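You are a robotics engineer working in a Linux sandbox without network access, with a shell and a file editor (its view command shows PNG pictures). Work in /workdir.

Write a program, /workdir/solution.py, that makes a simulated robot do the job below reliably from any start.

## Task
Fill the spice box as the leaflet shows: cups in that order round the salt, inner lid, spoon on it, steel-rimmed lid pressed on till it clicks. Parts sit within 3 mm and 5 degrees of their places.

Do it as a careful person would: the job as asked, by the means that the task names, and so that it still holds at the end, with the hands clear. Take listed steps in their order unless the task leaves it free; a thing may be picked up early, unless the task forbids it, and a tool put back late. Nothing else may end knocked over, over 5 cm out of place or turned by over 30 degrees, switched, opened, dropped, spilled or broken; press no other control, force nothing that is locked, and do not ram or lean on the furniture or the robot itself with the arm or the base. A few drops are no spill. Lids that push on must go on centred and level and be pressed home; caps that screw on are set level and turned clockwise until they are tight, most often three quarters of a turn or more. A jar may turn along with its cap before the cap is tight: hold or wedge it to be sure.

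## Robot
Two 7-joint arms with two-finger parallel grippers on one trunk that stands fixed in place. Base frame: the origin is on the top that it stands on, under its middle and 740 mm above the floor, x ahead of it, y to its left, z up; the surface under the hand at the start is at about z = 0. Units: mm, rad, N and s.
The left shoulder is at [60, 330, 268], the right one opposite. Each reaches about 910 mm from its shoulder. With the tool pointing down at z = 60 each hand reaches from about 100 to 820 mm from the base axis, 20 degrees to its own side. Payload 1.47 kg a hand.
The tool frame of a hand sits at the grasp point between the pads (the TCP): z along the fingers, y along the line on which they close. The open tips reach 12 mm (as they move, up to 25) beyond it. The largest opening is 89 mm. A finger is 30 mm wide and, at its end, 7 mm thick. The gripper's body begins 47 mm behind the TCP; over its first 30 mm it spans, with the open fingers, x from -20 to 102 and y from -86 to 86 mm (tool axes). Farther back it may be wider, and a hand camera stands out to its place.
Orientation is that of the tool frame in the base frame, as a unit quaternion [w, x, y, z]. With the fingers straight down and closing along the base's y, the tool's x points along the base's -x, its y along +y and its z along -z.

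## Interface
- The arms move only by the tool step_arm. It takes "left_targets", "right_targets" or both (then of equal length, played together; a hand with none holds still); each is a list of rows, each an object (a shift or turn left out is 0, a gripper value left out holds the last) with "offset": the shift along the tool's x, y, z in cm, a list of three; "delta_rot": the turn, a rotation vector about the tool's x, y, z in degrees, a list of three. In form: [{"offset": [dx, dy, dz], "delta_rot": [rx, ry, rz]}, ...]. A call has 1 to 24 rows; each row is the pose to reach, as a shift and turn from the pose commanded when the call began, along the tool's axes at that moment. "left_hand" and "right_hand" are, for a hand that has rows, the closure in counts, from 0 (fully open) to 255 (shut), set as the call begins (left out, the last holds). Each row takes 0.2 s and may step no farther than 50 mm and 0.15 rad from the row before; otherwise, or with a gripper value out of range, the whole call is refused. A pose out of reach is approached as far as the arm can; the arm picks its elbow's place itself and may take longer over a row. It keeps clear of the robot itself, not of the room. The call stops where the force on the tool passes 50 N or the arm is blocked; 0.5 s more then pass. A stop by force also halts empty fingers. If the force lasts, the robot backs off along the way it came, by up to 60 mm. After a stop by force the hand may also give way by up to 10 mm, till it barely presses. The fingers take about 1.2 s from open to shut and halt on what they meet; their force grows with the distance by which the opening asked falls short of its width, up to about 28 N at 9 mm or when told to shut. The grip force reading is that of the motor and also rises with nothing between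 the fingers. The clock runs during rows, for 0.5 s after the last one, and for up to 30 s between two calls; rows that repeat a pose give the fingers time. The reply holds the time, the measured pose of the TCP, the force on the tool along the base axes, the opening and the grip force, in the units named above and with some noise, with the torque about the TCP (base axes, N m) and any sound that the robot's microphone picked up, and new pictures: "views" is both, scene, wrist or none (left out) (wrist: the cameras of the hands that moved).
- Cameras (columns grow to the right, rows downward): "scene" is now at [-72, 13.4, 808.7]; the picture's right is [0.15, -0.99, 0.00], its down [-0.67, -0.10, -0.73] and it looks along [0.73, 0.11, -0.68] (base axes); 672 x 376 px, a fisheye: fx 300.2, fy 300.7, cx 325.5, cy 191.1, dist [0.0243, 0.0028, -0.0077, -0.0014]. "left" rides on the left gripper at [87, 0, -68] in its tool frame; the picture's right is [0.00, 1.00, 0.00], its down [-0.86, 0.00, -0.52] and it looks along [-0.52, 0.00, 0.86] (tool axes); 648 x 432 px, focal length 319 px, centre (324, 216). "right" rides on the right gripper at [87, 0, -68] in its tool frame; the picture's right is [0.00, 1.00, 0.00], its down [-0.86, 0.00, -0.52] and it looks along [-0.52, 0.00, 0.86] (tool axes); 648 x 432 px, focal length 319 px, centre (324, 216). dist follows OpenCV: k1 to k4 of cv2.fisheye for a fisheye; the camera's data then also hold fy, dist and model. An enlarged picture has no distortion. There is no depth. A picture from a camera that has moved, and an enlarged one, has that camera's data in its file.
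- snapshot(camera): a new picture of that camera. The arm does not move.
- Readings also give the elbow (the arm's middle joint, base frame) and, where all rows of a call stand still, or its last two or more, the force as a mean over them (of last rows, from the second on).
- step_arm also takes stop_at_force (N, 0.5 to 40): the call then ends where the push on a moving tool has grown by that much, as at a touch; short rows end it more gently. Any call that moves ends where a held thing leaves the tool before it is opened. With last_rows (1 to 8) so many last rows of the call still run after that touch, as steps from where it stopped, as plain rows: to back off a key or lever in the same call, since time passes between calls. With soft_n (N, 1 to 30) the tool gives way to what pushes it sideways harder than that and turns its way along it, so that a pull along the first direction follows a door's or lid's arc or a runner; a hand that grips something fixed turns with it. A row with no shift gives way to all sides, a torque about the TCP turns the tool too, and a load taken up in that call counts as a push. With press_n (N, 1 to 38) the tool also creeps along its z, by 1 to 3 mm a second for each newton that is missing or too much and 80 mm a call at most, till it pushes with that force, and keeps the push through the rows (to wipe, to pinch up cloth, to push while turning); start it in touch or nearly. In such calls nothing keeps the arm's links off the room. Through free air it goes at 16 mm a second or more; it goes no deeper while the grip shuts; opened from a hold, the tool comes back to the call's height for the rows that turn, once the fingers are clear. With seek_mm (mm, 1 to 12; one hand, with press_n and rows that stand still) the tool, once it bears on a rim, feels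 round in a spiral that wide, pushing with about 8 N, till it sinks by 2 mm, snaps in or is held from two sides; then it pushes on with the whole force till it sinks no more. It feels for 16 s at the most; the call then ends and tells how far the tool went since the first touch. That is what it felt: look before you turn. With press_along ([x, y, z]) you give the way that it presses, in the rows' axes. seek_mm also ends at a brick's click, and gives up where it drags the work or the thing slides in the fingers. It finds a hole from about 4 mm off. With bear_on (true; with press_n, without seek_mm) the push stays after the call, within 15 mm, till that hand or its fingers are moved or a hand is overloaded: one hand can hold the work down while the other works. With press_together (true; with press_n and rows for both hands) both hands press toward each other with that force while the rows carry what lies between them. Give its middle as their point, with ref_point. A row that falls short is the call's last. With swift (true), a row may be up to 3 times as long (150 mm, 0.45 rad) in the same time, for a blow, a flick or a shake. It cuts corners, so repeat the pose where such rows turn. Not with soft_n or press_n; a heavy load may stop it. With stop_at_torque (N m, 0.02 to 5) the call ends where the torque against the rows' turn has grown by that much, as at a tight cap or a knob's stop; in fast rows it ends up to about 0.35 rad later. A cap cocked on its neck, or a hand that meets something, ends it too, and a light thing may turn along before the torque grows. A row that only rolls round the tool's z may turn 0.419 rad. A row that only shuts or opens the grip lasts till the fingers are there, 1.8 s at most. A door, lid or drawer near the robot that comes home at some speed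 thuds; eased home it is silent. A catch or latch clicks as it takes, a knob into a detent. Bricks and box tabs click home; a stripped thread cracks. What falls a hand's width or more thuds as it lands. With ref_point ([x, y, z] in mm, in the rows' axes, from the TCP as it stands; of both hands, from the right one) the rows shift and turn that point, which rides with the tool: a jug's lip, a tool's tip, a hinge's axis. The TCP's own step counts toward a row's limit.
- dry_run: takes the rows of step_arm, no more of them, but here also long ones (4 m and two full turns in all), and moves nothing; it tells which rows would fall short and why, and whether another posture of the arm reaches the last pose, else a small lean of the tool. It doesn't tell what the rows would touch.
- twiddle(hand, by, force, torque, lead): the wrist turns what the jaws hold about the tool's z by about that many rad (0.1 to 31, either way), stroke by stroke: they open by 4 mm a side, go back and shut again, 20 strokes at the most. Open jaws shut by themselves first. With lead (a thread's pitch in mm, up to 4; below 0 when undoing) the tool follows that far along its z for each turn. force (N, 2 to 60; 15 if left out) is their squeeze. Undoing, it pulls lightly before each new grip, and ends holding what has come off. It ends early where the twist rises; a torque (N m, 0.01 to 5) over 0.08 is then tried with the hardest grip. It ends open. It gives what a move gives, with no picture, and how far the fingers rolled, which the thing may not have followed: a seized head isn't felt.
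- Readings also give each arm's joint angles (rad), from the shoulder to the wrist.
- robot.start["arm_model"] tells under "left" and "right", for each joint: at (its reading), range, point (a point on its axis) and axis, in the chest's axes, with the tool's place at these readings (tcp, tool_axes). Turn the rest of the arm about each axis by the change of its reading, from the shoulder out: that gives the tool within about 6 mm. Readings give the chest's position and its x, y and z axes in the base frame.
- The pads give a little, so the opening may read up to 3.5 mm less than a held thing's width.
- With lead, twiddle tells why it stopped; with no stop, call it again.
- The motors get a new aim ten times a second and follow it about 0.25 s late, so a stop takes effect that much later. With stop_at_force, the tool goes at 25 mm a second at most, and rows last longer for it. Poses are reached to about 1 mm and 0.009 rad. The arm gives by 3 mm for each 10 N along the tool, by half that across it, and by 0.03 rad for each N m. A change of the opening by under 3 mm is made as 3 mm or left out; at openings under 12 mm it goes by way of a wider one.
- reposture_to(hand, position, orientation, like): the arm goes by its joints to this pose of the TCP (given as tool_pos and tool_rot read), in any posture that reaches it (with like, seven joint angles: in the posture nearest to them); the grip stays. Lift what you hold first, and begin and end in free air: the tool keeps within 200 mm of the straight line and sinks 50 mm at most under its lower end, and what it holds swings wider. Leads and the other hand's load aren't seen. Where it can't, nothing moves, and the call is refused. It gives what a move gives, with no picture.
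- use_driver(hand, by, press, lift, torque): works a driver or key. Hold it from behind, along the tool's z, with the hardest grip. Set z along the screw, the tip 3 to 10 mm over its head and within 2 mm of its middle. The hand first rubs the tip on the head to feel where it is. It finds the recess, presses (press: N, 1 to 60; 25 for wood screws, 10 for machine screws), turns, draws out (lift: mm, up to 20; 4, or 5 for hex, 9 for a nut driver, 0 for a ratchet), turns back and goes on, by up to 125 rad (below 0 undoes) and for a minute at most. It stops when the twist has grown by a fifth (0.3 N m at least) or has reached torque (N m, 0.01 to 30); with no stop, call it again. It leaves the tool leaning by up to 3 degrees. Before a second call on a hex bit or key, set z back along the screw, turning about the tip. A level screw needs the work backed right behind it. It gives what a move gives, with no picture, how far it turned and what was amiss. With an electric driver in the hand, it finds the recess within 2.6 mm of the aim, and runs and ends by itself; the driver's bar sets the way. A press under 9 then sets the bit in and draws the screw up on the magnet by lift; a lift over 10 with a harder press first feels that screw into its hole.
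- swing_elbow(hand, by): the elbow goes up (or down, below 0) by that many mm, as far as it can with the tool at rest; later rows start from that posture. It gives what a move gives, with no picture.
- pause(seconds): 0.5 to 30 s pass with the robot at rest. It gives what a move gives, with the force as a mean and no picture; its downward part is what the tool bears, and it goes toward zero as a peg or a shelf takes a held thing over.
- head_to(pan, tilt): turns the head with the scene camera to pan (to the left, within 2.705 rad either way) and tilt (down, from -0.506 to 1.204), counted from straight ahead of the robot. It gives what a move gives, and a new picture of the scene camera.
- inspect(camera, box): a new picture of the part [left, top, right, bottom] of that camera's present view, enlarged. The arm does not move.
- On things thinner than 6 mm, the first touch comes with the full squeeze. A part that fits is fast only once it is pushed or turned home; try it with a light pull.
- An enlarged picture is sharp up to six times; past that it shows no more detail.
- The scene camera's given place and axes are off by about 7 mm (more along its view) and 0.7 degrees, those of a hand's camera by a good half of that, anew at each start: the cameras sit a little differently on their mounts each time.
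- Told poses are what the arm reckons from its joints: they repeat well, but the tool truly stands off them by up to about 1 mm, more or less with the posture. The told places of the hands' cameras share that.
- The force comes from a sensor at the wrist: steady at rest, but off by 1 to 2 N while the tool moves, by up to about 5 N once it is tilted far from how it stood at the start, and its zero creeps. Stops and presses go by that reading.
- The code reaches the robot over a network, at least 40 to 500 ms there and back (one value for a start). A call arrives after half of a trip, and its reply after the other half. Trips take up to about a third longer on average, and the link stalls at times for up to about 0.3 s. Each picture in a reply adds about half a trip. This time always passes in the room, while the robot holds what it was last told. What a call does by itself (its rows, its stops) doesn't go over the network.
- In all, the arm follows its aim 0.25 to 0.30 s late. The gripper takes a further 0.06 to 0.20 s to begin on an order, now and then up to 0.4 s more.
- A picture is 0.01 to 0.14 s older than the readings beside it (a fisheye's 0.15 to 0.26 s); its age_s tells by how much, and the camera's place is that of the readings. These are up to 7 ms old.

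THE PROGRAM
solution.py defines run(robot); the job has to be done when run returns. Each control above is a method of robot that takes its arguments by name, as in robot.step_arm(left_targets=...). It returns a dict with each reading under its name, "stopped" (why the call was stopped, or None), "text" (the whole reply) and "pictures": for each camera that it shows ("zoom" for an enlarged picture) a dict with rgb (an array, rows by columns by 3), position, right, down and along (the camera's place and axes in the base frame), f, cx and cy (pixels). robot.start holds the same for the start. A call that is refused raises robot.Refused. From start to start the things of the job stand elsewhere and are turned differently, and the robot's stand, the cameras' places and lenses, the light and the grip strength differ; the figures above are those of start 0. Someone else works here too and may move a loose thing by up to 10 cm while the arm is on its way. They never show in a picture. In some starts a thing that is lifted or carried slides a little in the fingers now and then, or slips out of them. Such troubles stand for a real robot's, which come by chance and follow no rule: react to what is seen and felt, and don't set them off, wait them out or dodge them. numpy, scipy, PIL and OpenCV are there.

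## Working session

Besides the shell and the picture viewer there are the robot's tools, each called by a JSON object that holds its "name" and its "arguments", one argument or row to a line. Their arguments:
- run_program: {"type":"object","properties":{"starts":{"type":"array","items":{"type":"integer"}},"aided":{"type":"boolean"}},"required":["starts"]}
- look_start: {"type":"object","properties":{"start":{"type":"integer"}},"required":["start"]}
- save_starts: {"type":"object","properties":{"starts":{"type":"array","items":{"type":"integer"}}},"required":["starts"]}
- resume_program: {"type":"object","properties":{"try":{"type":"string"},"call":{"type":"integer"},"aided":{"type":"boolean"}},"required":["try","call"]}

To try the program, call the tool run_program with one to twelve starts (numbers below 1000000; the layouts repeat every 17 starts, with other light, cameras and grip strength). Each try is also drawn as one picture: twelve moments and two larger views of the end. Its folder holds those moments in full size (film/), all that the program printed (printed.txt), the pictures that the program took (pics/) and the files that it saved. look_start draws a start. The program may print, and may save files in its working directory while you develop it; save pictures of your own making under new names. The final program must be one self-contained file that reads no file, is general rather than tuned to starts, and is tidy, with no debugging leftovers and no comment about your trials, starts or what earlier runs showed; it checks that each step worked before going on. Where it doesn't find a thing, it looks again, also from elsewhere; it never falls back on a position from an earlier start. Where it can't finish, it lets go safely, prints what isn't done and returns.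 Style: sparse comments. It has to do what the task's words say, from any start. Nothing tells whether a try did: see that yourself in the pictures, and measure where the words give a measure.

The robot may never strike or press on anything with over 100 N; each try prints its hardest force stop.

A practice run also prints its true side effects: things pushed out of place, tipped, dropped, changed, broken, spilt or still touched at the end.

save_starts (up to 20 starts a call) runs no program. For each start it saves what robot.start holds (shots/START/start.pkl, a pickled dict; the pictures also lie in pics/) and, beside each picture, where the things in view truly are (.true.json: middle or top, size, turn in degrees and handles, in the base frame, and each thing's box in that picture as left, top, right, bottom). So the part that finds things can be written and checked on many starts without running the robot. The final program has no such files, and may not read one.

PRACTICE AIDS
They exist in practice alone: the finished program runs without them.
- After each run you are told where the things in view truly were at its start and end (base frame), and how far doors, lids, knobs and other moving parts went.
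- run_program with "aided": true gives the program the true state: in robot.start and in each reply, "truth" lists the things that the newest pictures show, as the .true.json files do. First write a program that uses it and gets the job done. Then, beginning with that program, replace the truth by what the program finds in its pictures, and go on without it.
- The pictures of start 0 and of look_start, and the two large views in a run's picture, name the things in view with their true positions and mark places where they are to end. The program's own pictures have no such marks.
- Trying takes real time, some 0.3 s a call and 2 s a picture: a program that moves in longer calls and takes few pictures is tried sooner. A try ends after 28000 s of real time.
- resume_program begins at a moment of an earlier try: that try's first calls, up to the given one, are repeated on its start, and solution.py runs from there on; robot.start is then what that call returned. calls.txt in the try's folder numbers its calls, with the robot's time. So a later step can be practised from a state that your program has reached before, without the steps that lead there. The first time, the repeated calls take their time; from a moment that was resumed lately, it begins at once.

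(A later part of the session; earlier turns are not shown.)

```bash
cd /workdir && sed -n 1,560p solution.py
```

```text
"""Fill the spice box: nine cups, inner lid, spoon, outer lid. Lengths in mm, angles in degrees."""
import copy
import itertools
from collections import namedtuple
from contextlib import suppress
from functools import partial

import cv2
import numpy as np
from scipy.ndimage import gaussian_filter, gaussian_filter1d, map_coordinates, maximum_filter
from scipy.optimize import least_squares, linear_sum_assignment
from scipy.spatial.transform import Rotation

# The leaflet's order, each spice with its well (eighths of a turn from straight ahead; 8 is the middle) and its look:
# the logarithms of red over green, green over blue, green and graininess.
SPICES = {
    'salt': (8, [0.01, 0.03, 5.27, -4.41]),
    'urad dal': (3, [0.07, 0.17, 5.08, -3.10]),
    'chilli powder': (2, [0.90, 0.10, 3.96, -4.20]),
    'mustard seed': (1, [0.07, 0.01, 3.92, -3.91]),
    'turmeric': (0, [0.32, 1.13, 4.84, -4.24]),
    'coriander seed': (7, [0.19, 0.39, 4.59, -2.67]),
    'cardamom': (6, [-0.15, 0.61, 4.63, -2.99]),
    'red lentil': (5, [0.62, 0.50, 4.49, -3.13]),
    'cumin seed': (4, [0.23, 0.27, 4.23, -3.14]),
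}
SPOON_OFFSET, SPOON_WELL = 50.3, 4

UP = np.array([0.0, 0.0, 1.0])
TABLE_MIDDLE, TABLE_HALF = np.array([370.0, 0.0]), np.array([340.0, 720.0])
LEVELS = (-12, -6, 0, 6, 12)  # apparent heights before a camera is calibrated
CAMERA, CAMERA_PITCH = np.array([87.0, 0.0, -68.0]), 31.1
COLUMN, MAST, KEEP_OFF, KEEP_APART = 56.0, 62.0, 87.0, 125.0
HOVER, HIGH = 160.0, 330.0
# Rounds of overviews of the table: x, y and the camera's side for the left hand.
STANDS = (((350, 220, -90), (350, 340, 90)), ((330, 80, -30), (300, 430, 0), (400, 200, 60)),
          ((280, 150, -130), (420, 420, -60), (280, 400, 130)))

# The parts' sizes; heights count from a part's own foot.
BOARD = 12.0
BOX_RADIUS, BOX_INSIDE, BOX_HEIGHT, TRAY, SEAT = 102.9, 99.7, 50.0, 18.0, 4.0
WELL_RING, WELL_RADIUS = 67.5, 20.8
LID_SHEET, LID_SEAT, WINDOW = 3.0, 40.0, 27.0
LEAFLET_HALF, LEAFLET_DEPTH, LEAFLET_HEIGHT = 210.0, 193.0, 265.0
CUP_HEIGHT, CUP_HOLD, FILL_DEPTH, RIM_HALF = 34.0, 12.0, 8.7, 0.55

# Doubts in a fit: three shifts and three turns.
UPRIGHT, LEVEL, SEATED = [10, 10, 8, 0.2, 0.2, 1], [10, 10, 6, 1, 1, 12], [10, 10, 1, 1, 1, 10]
RESTING, INVERTED, FREE = [10, 10, 2, 10, 10, 12], [10, 10, 3, 8, 8, 1], [10, 10, 8, 12, 12, 12]


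class Trouble(Exception):
    """A step did not work out."""


def unit(v):
    return v / np.maximum(np.linalg.norm(v, axis=-1, keepdims=True), 1e-12)


def heading(angle):
    a = np.radians(angle)
    return np.stack([np.cos(a), np.sin(a), 0 * a], -1)


def bearing(v):
    return np.degrees(np.arctan2(v[..., 1], v[..., 0]))


def wrap(angle, period=360.0):
    return (angle + period / 2) % period - period / 2


def turn(vector):
    return Rotation.from_rotvec(vector, degrees=True).as_matrix()


def turn_of(rot):
    return Rotation.from_matrix(rot).as_rotvec(degrees=True)


def between(a, b):
    return np.degrees(np.arccos(np.clip(np.sum(unit(a) * unit(b), -1), -1, 1)))


def flat(v):
    return np.linalg.norm(np.asarray(v)[..., :2], axis=-1)


def frame(pos, rot=np.eye(3)):
    pose = np.zeros(np.broadcast_shapes(np.shape(pos)[:-1], np.shape(rot)[:-2]) + (4, 4))
    pose[..., :3, :3], pose[..., :3, 3], pose[..., 3, 3] = rot, pos, 1
    return pose


def shifted(pose, by):
    return frame(by) @ pose


def apply(pose, points):
    return points @ np.swapaxes(pose[..., :3, :3], -1, -2) + pose[..., None, :3, 3]


def tool_frame(side, pitch=0.0):
    """Fingers down and the camera toward `side`; a positive pitch lifts the camera's side."""
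    x = heading(side)
    return np.column_stack([x, np.cross(-UP, x), -UP]) @ turn([0, pitch, 0])


def side_of(pose):
    return bearing(pose[..., :3, 1]) + 90


def turned(pose, about, angles):
    """A pose turned about the vertical through a point."""
    return frame(about, turn(np.multiply.outer(angles, UP))) @ shifted(pose, -about)


def backed(pose, by):
    return shifted(pose, -np.asarray(by)[..., None] * pose[..., :3, 2])


def rim_radius(big):
    return 21.5 + 6.0 * big


# ---------------------------------------------------------------- arms

def tip_reach(opening):
    return np.interp(opening, [0, 19, 32, 44, 54, 63, 76, 89], [24.8, 25.4, 25.0, 23.8, 22.4, 20.7, 17.2, 12.4])


class Kinematics:
    def __init__(self, model, chest, chest_axes):
        rot = np.array(chest_axes).T
        self.points = np.array(model['point']) @ rot.T + chest
        self.axes = unit(np.array(model['axis']) @ rot.T)
        self.tcp = rot @ model['tcp'] + chest
        self.rot = rot @ np.array(model['tool_axes']).T
        self.at = np.array(model['at'])
        self.low, self.high = np.array(model['range']).T
        self.shoulder = self.points[0]
        self.skew = np.cross(np.eye(3)[None], self.axes[:, None])

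    def forward(self, q):
        """Joint places, joint axes and tool poses for a batch of postures."""
        rot, shift = np.tile(np.eye(3), (len(q), 1, 1)), np.zeros((len(q), 3))
        points, axes = [], []
        for i, k in enumerate(self.skew):
            points.append(rot @ self.points[i] + shift)
            axes.append(rot @ self.axes[i])
            a = (q[:, i] - self.at[i])[:, None, None]
            rot = rot @ (np.eye(3) + np.sin(a) * k + (1 - np.cos(a)) * (k @ k))
            shift = points[-1] - rot @ self.points[i]
        return np.stack(points, 1), np.stack(axes, 1), rot @ self.tcp + shift, rot @ self.rot

    def solve(self, poses, q, rounds=30):
        """Postures near q that reach the poses, and which of them do."""
        pos, rot = poses[:, :3, 3], poses[:, :3, :3]
        low, high = self.low + 0.06, self.high - 0.06
        for _ in range(rounds):
            points, axes, tcp, now = self.forward(q)
            spin = Rotation.from_matrix(rot @ now.transpose(0, 2, 1)).as_rotvec()
            error = np.concatenate([(pos - tcp) / 300, spin], 1)
            size = np.linalg.norm(error, axis=1)
            if size.max() < 0.002:
                break
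            jac = np.concatenate([np.cross(axes, tcp[:, None] - points) / 300, axes], 2)
            room = np.minimum(q - low, high - q)
            weighted = jac * np.clip(room / 0.4, 0.03, 1)[..., None]
            gram = jac.transpose(0, 2, 1) @ weighted + 5e-4 * np.eye(6)
            error /= np.maximum(1, size / 0.5)[:, None]
            q = np.clip(q + (weighted @ np.linalg.solve(gram, error[..., None]))[..., 0], low, high)
        return q, size < 0.004

    def postures(self, poses, flipped=False):
        """Elbow-up postures for a batch of poses; the flipped wrist works close to the arm's own foot."""
        pos, rot = poses[:, :3, 3], poses[:, :3, :3]
        sense = np.sign(self.axes[0, 2])
        wrist = pos - 240 * rot[:, :, 2] - self.shoulder
        q = np.tile([0, -0.3, 0, 2.7, 2.7, -0.8, 0] if flipped else [0, -0.2, 0, 2.1, 0, 1.1, 0], (len(pos), 1))
        q[:, 0] = sense * np.radians(bearing(wrist))
        roll = sense * np.radians(bearing(wrist) - bearing(rot[:, :, 0]))
        q[:, 4] *= np.where(roll < 0, -1, 1)
        q[:, 6] = np.clip(roll - q[:, 4], -2.8, 2.8)
        q, ok = self.solve(poses, q)
        mirrored = abs(q[:, 2]) > np.pi / 2
        q[mirrored, :3] = wrap(q[mirrored, :3] * [1, -1, 1] + [np.pi, 0, np.pi], 2 * np.pi)
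        return q, ok

    def strain(self, q):
        """A cost for joints near their ends and for a hand near its own column or near the other arm."""
        room = np.minimum(q - self.low, self.high - q)
        _, _, tcp, rot = self.forward(q)
        balls = np.array([[0, 52, 8, 8], [0, -52, 8, 8], [0, 62, -40, 20], [0, -62, -40, 20], [82, 0, -70, 10],
                          [0, 0, -110, 42], [0, 0, -170, 42], [0, 0, -240, 30]])
        middles = apply(frame(tcp, rot), balls[:, :3])
        gap = (np.minimum(flat(middles - self.shoulder) - KEEP_OFF, flat(middles - self.shoulder * [1, -1, 1]) - KEEP_APART)
               - balls[:, 3]).min(1)
        return ((np.clip(1 - room / 0.5, 0, 1) ** 2).sum(1) + np.clip(-q[:, 1] - 0.8, 0, 2) + 0.15 * abs(q[:, 4])
                + 2 * np.clip(abs(q[:, 2]) - 0.6, 0, 2) + 2 * np.clip(1 - gap / 18, 0, 3) ** 2)

    def paths(self, starts, ends, long_way):
        """Straight paths, bent where they would come close to the shoulder; the tool turns the short or the long way round."""
        t = np.linspace(0, 1, 11)[1:, None]
        a, b = starts[:, :3, 3] - self.shoulder, ends[:, :3, 3] - self.shoulder
        line = a + t[..., None] * (b - a)
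        radius = np.maximum(flat(line), np.minimum(flat(a) + t * (flat(b) - flat(a)), 240))
        pos = self.shoulder + radius[..., None] * heading(bearing(line)) + line * UP
        spin = wrap(side_of(ends) - side_of(starts))
        spin -= 360 * np.sign(spin) * long_way
        rest = turn_of(turn(-spin[:, None] * UP) @ ends[:, :3, :3] @ starts[:, :3, :3].transpose(0, 2, 1))
        rot = [turn(k * spin[:, None] * UP) @ turn(k * rest) @ starts[:, :3, :3] for k in t]
        return frame(pos, np.array(rot)).swapaxes(0, 1)


# ---------------------------------------------------------------- pictures

def circle(centre, radius, count):
    """A curve: points and tangents, side by side."""
    angles = np.arange(count) * 360 / count
    return np.hstack([centre + radius * heading(angles), heading(angles + 90)])


def segment(a, b, count):
    return np.hstack([np.linspace(a, b, count + 2)[1:-1], np.tile(unit(b - a), (count, 1))])


def sample(image, uv, order=1):
    if image.ndim == 3:
        return np.stack([sample(image[..., c], uv, order) for c in range(image.shape[2])], -1)
    return map_coordinates(image, [uv[..., 1], uv[..., 0]], order=order, mode='constant')


def edge_field(image, blur):
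    """Direction of the local edges as a doubled angle, of length near 1 wherever there is an edge."""
    image = cv2.GaussianBlur(np.sqrt(image + 4), (0, 0), blur)
    gy, gx = np.gradient(image, axis=(0, 1))
    parts = np.dstack([(gx * gx - gy * gy).sum(2), (2 * gx * gy).sum(2), (gx * gx + gy * gy).sum(2)])
    parts = cv2.GaussianBlur(parts, (0, 0), blur)
    return parts[..., :2] / (parts[..., 2:] + 0.03 / blur ** 2)


class View:
    """A hand camera's picture; `mount` is the hand's running estimate of its camera's mounting error."""

    def __init__(self, picture, mount, solids=()):
        self.rgb = picture['rgb'].astype(np.float32)
        self.smooth = cv2.GaussianBlur(self.rgb, (0, 0), 0.7)
        self.size = np.array(self.rgb.shape[1::-1])
        self.f = picture['f']
        self.middle = np.array([picture['cx'], picture['cy']]) - 0.5
        self.told = np.array(picture['position'], float)
        self.told_axes = np.column_stack([picture[k] for k in ('right', 'down', 'along')])
        self.mount = mount
        self.clear = np.zeros(self.rgb.shape[:2], np.uint8)
        self.clear[2:-2, 2:-2] = 1
        for solid in solids:
            self.hide(solid)

    @property
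    def eye(self):
        return self.told + self.told_axes @ self.mount[:3]

    @property
    def axes(self):
        return self.told_axes @ turn(self.mount[3:])

    def project(self, points):
        d = (points - self.eye) @ self.axes
        return self.middle + self.f * d[..., :2] / np.maximum(d[..., 2:], 1)

    def ray(self, uv):
        uv = (np.asarray(uv) - self.middle) / self.f
        return np.concatenate([uv, np.ones_like(uv[..., :1])], -1) @ self.axes.T

    def onto(self, points, z):
        """Where the lines of sight through the points meet the level z."""
        d = points - self.eye
        return self.eye + d * (z - self.eye[2]) / d[..., 2:]

    def scale(self, point):
        return self.f / ((point - self.eye) @ self.axes[:, 2])

    def hide(self, solid):
        solid = solid[(solid - self.eye) @ self.axes[:, 2] > 15]
        if len(solid) > 2:
            cv2.fillConvexPoly(self.clear, cv2.convexHull(self.project(solid).astype(np.int32)), 0)

    def shows(self, points):
        return sample(self.clear, self.project(points), 0) > 0

    def across(self, curve):
        """A curve's pixels and the unit normals there (outward for a circle that faces the camera)."""
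        uv = self.project(curve[:, :3])
        along = unit(self.project(curve[:, :3] + 0.1 * curve[:, 3:]) - uv)
        return uv, along[:, ::-1] * [-1, 1]


class Plan:
    """A view redrawn as a map at the level z, rows along y and columns along x."""

    def __init__(self, view, z, middle, half, cell, blur=1.0):
        self.view, self.z, self.cell = view, z, cell
        self.origin = np.asarray(middle)[:2] - half
        size = (2 * np.broadcast_to(half, 2) / cell).astype(int) + 1
        self.grid = self.place(np.stack(np.meshgrid(*map(np.arange, size)), -1))
        uv = view.project(self.grid).astype(np.float32)
        shrink = abs(view.scale(np.r_[middle[:2], z])) * cell
        image = cv2.GaussianBlur(view.rgb, (0, 0), min(0.4 * shrink, 6)) if shrink > 1.5 else view.rgb
        self.rgb = cv2.remap(image, uv, None, cv2.INTER_LINEAR, borderMode=cv2.BORDER_REPLICATE)
        self.clear = cv2.remap(view.clear, uv, None, cv2.INTER_NEAREST).astype(np.float32)
        self.field = edge_field(self.rgb, blur) * self.clear[..., None]

    @property
    def pale(self):
        return self.rgb.min(2) > 0.78 * self.rgb.max(2)

    def place(self, index):
        xy = self.origin + np.asarray(index) * self.cell
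        return np.concatenate([xy, np.full_like(xy[..., :1], self.z, float)], -1)

    def match(self, curve, anchor, least=0.7):
        """How well the curve follows edges when its anchor is moved to each cell."""
        at = self.view.onto(curve[:, :3], self.z)[:, :2]
        along = unit(self.view.onto(curve[:, :3] + 0.1 * curve[:, 3:], self.z)[:, :2] - at)
        index = np.rint((at - anchor[:2]) / self.cell).astype(int)
        reach = min(abs(index).max(), 400)
        index = np.clip(index, -reach, reach) + reach
        kernel = np.zeros((2 * reach + 1, 2 * reach + 1, 3), np.float32)
        weights = np.c_[along[:, 1] ** 2 - along[:, 0] ** 2, -2 * along.prod(1), np.ones(len(at))]
        np.add.at(kernel, (index[:, 1], index[:, 0]), weights / len(at))
        c, s, seen = (cv2.filter2D(layer, -1, kernel[..., k], borderType=cv2.BORDER_CONSTANT)
                      for k, layer in enumerate((self.field[..., 0], self.field[..., 1], self.clear)))
        return (c + s) / np.maximum(seen, least)

    def mean(self, layer, radius):
        n = int(radius / self.cell)
        disc = (np.hypot(*np.mgrid[-n:n + 1, -n:n + 1]) <= n + 0.3).astype(np.float32)
        seen = cv2.filter2D(self.clear, -1, disc, borderType=cv2.BORDER_CONSTANT)
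        total = cv2.filter2D((layer * self.clear).astype(np.float32), -1, disc, borderType=cv2.BORDER_CONSTANT)
        return total / np.maximum(seen, 0.5 * disc.sum())

    def best(self, score):
        row, column = np.unravel_index(score.argmax(), score.shape)
        return score[row, column], self.grid[row, column]

    def peaks(self, score, least, apart):
        top = (score >= maximum_filter(score, int(2 * apart / self.cell) + 1)) & (score > least)
        return sorted(zip(score[top], self.grid[top]), key=lambda peak: -peak[0])


def find_edges(view, curve, kind, reach):
    """Searches `reach` mm to both sides of a curve.

    kind 0: any step; -1 or 1: darker or brighter outward; between 0 and 1: a pale line of that half width."""
    uv, normal = view.across(curve)
    scale = view.scale(curve[:, :3])
    width = np.maximum(reach * scale, 1.6)
    steps = np.linspace(-1, 1, 33)
    offsets = width[:, None] * steps

    def slope(shift):
        at = uv[:, None] + (offsets + shift)[..., None] * normal[:, None]
        gap = np.maximum(0.6, width / 20)[:, None, None] * normal[:, None]
        return np.sqrt(sample(view.smooth, at + gap) + 4) - np.sqrt(sample(view.smooth, at - gap) + 4)

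    line = (kind > 0) & (kind < 1)
    half = np.where(line, np.maximum(kind * scale, 0.9), 0)[:, None]
    outer = slope(half)
    response = np.where((kind == 0)[:, None], np.sqrt((outer ** 2).mean(2)), outer.mean(2) * kind[:, None])
    if line.any():
        response[line] = ((slope(-half) - outer) @ [0.2, 0.35, 0.45])[line]
    response = gaussian_filter1d(response, 0.8, axis=1)
    rows = np.arange(len(uv))
    peak = (response >= np.roll(response, 1, 1)) & (response >= np.roll(response, -1, 1))
    k = (peak * response / (abs(response) + 0.5) * (1 - 0.4 * steps ** 2)).argmax(1)
    inside = (k > 0) & (k < len(steps) - 1)
    k = np.clip(k, 1, len(steps) - 2)
    a, b, c = (response[rows, k + i] for i in (-1, 0, 1))
    offset = (steps[k] + np.clip((a - c) / np.minimum(a - 2 * b + c, -1e-6) / 2, -1, 1) / 16) * width
    return uv + offset[:, None] * normal, normal / scale[:, None], inside & (b > 0.12)


def support(view, curve, kind, facing):
    """Which points of a curve lie on an edge, and which are in sight."""
    sight = facing & view.shows(curve[:, :3])
    uv, normal, good = find_edges(view, curve, kind, 1.3)
    gap = ((view.project(curve[:, :3]) - uv) * normal).sum(1)
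    return sight & good & (abs(gap) < np.maximum(0.5, 0.7 * np.linalg.norm(normal, axis=1))), sight


def agreement(seen, part=slice(None), least=0.35):
    agree, sight = seen[0][part], seen[1][part]
    return agree.sum() / max(sight.sum(), least * len(sight))


def fit(views, model, start, spread, reaches):
    """Moves a model's parameters till its curves lie on the edges in the views.

    model(x, view) gives the curve, the kind of each edge and which points face the camera."""
    x = np.array(start, float)
    stiff = 1 / np.square(spread)
    for reach in reaches:
        found = []
        for view in views:
            curve, kind, facing = model(x, view)
            uv, normal, good = find_edges(view, curve, kind, reach)
            found.append((view, uv, normal * (good & facing & view.shows(curve[:, :3]))[:, None]))

        def gaps(y):
            return np.concatenate([((view.project(model(y, view)[0][:, :3]) - uv) * normal).sum(1)
                                   for view, uv, normal in found])

        now = gaps(x)
        jac = np.array([gaps(x + 0.01 * e) - now for e in np.eye(len(x))]).T / 0.01
        step = np.zeros(len(x))
        for _ in range(6):
            weighted = jac.T / (max(0.15, reach / 6) ** 2 + (now + jac @ step) ** 2) / 4
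            step = -np.linalg.solve(weighted @ jac + np.diag(stiff), weighted @ now + stiff * (x - start))
        x += step
    return x


# ---------------------------------------------------------------- the box

def wells(box):
    """Middles of the eight wells of the ring and of the salt's, at the tray's level; box is x, y, foot, turn."""
    out = heading(box[3] + 45 * np.arange(8))
    return np.r_[WELL_RING * out, [[0, 0, 0]]] + box[:3] + TRAY * UP


def box_curves(box, view, filled=()):
    """The rim's far side, the edges of the empty wells and the rims of the cups in the others."""
    eye, top = view.eye, box[:3] + BOX_HEIGHT * UP
    rim = circle(top, BOX_RADIUS, 144)
    far = np.sum(unit(rim[:, :3] - eye) * unit(rim[:, :3] - top), 1) > 0.08
    curves, kinds = [rim], [np.zeros(144)]
    tops = wells(box) + (SEAT + CUP_HEIGHT - TRAY) * UP
    for k, well in enumerate(wells(box)):
        big = k == 8
        curves.append(circle(tops[k], rim_radius(big), 32) if k in filled
                      else circle(well, WELL_RADIUS + 6 * big, 32))
        kinds.append(np.full(32, RIM_HALF if k in filled else 0))
    inner = np.vstack(curves[1:])[:, :3]
    open_to_sky = flat(view.onto(inner, top[2]) - top) < BOX_RADIUS - 3
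    for k in filled:
        behind = flat(view.onto(inner, tops[k, 2]) - tops[k]) < rim_radius(k == 8) + 2
        open_to_sky &= ~behind | (np.arange(len(inner)) // 32 == k)
    return np.vstack(curves), np.concatenate(kinds), np.r_[far, open_to_sky]


def fit_box(view, box, filled=(), reach=2.5, lift=0.3):
    reaches = [r for r in (7, 5, 3.5, 2.5) if r <= reach] + [1.5, 1.0]
    box = fit([view], lambda x, view: box_curves(x, view, filled), box, [20, 20, lift, 10], reaches)
    seen = support(view, *box_curves(box, view, filled))
    return min(agreement(seen, slice(144), 0.2), agreement(seen, slice(144, None), 0.2)), box


def find_box(view, filled=(), near=None, levels=(0,)):
    """The box in a view, as (quality, box). `near` is a former box: the search and the turn keep close to it."""
    middle, half = (TABLE_MIDDLE, TABLE_HALF) if near is None else (near[:2], 240)
    places = []
    for level in levels:
        plan = Plan(view, BOARD + BOX_HEIGHT + level, middle, half, 2.0)
        anchor = np.r_[middle, plan.z]
        score = plan.match(circle(anchor, BOX_RADIUS, 240), anchor, 0.5)
        places += [(value, at, BOARD + level) for value, at in plan.peaks(score, 0.15, 12)[:3]]
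    best = 0.0, None
    for _, at, foot in sorted(places, key=lambda p: -p[0])[:8]:
        tray = Plan(view, foot + TRAY, at, 125, 1.0, 1.3)
        guesses = []
        for angle in np.arange(-22.5, 22.5, 3) + (0 if near is None else near[3]):
            curve, _, facing = box_curves(np.r_[at[:2], foot, angle], view, filled)
            facing[:144] = False
            value, place = tray.best(tray.match(curve[facing], at, 0.4) * (flat(tray.grid - at) < 10))
            guesses.append((value, np.r_[place[:2], foot, angle]))
        guess = max(guesses, key=lambda g: g[0])[1]
        best = max(best, fit_box(view, guess, filled, 3.5, 3.0 if len(levels) > 1 else 0.5), key=lambda f: f[0])
        if best[0] > 0.6:
            break
    return best


def calibrate(views, box):
    """Fits a camera's mounting error to several views of the empty box; gives (quality, box)."""
    found = [find_box(view, near=box, levels=LEVELS) for view in views]
    marks = [(view, view.project(wells(b))) for view, (quality, b) in zip(views, found) if quality > 0.5]
    if len(marks) < 3:
        return 0.0, box
    mount = views[0].mount
    start, spread = np.r_[box[[0, 1, 3]], np.zeros(6)], np.array([50, 50, 20, 4, 4, 6, 0.4, 0.4, 0.4])

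    def unpack(x):
        mount[:] = x[3:]
        return np.r_[x[:2], BOARD, x[2]]

    def misfit(x):
        places = wells(unpack(x))
        return np.concatenate([(view.project(places) - uv).ravel() / 2 for view, uv in marks] + [(x - start) / spread])

    views = [view for view, _ in marks]
    x = least_squares(misfit, start).x
    box = unpack(fit(views, lambda x, view: box_curves(unpack(x), view), x, spread / 4, [2.5, 1.5, 1.0, 1.0]))
    return min(agreement(support(view, *box_curves(box, view))) for view in views), box


# ---------------------------------------------------------------- loose parts

def cone(eye, upper, lower, count):
    """Upper circle, lower circle and flanks of a round body given by two (radius, height), and where its wall shows."""
    (r1, z1), (r0, z0) = upper, lower
    circles = np.vstack([circle(z1 * UP, r1, count), circle(z0 * UP, r0, count // 2)])
    taper = (r1 - r0) / (z1 - z0)
    cos = (r1 + taper * (eye[2] - z1)) / max(flat(eye), 1e-6)
    a, b = heading(bearing(eye) + np.degrees(np.arccos(np.clip(cos, -1, 1))) * np.array([1, -1]))
    flanks = [segment(r0 * a + z0 * UP, r1 * a + z1 * UP, count // 4), segment(r1 * b + z1 * UP, r0 * b + z0 * UP, count // 4)]
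    sight = unit(eye - circles[:, :3])
    wall = (np.sum((np.cross(circles[:, 3:], UP) - taper * UP) * sight, 1) > 0)
    end_on = abs(np.sum(circles[:, 3:] * sight, 1)) > 0.9
    return np.vstack([circles] + flanks), np.r_[wall, np.full(count // 2, cos < 0.75)], np.r_[end_on, np.zeros(count // 2, bool)]


def tilted(tilt, step=360):
    return [turn(tilt * heading(a)) for a in range(0, 360, step)]


class Part:
    """A loose part. Its pose has z along its axis; curves() gives its edges in its own frame, the telling ones first."""
    name = None
    pose = None
    quality = 0.0
    held = boxed = False
    cell, reach = 1.0, 2.5
    enough = 0.5
    view = None
    detours, missed = 0, ()
    raised, drop = 0.0, 0.0  # how far above a floor it may lie, and from how high it may be let go
    skim = 0.0  # up to this height the fingertips may seem to reach into what the part lies on
    slack = 3.0  # how far from its place it may sit; a smaller value is eased with each try

    @property
    def pos(self):
        return self.pose[:3, 3]

    @property
    def tilt(self):
        return between(self.pose[:3, 2], UP)

    @property
    def lying(self):
        return bool(self.pose[2, 2] < 0.5)

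    @property
    def inverted(self):
        return bool(self.pose[2, 2] < -0.7)

    @property
    def lowest(self):
        return apply(self.pose, self.outline())[:, 2].min()
```

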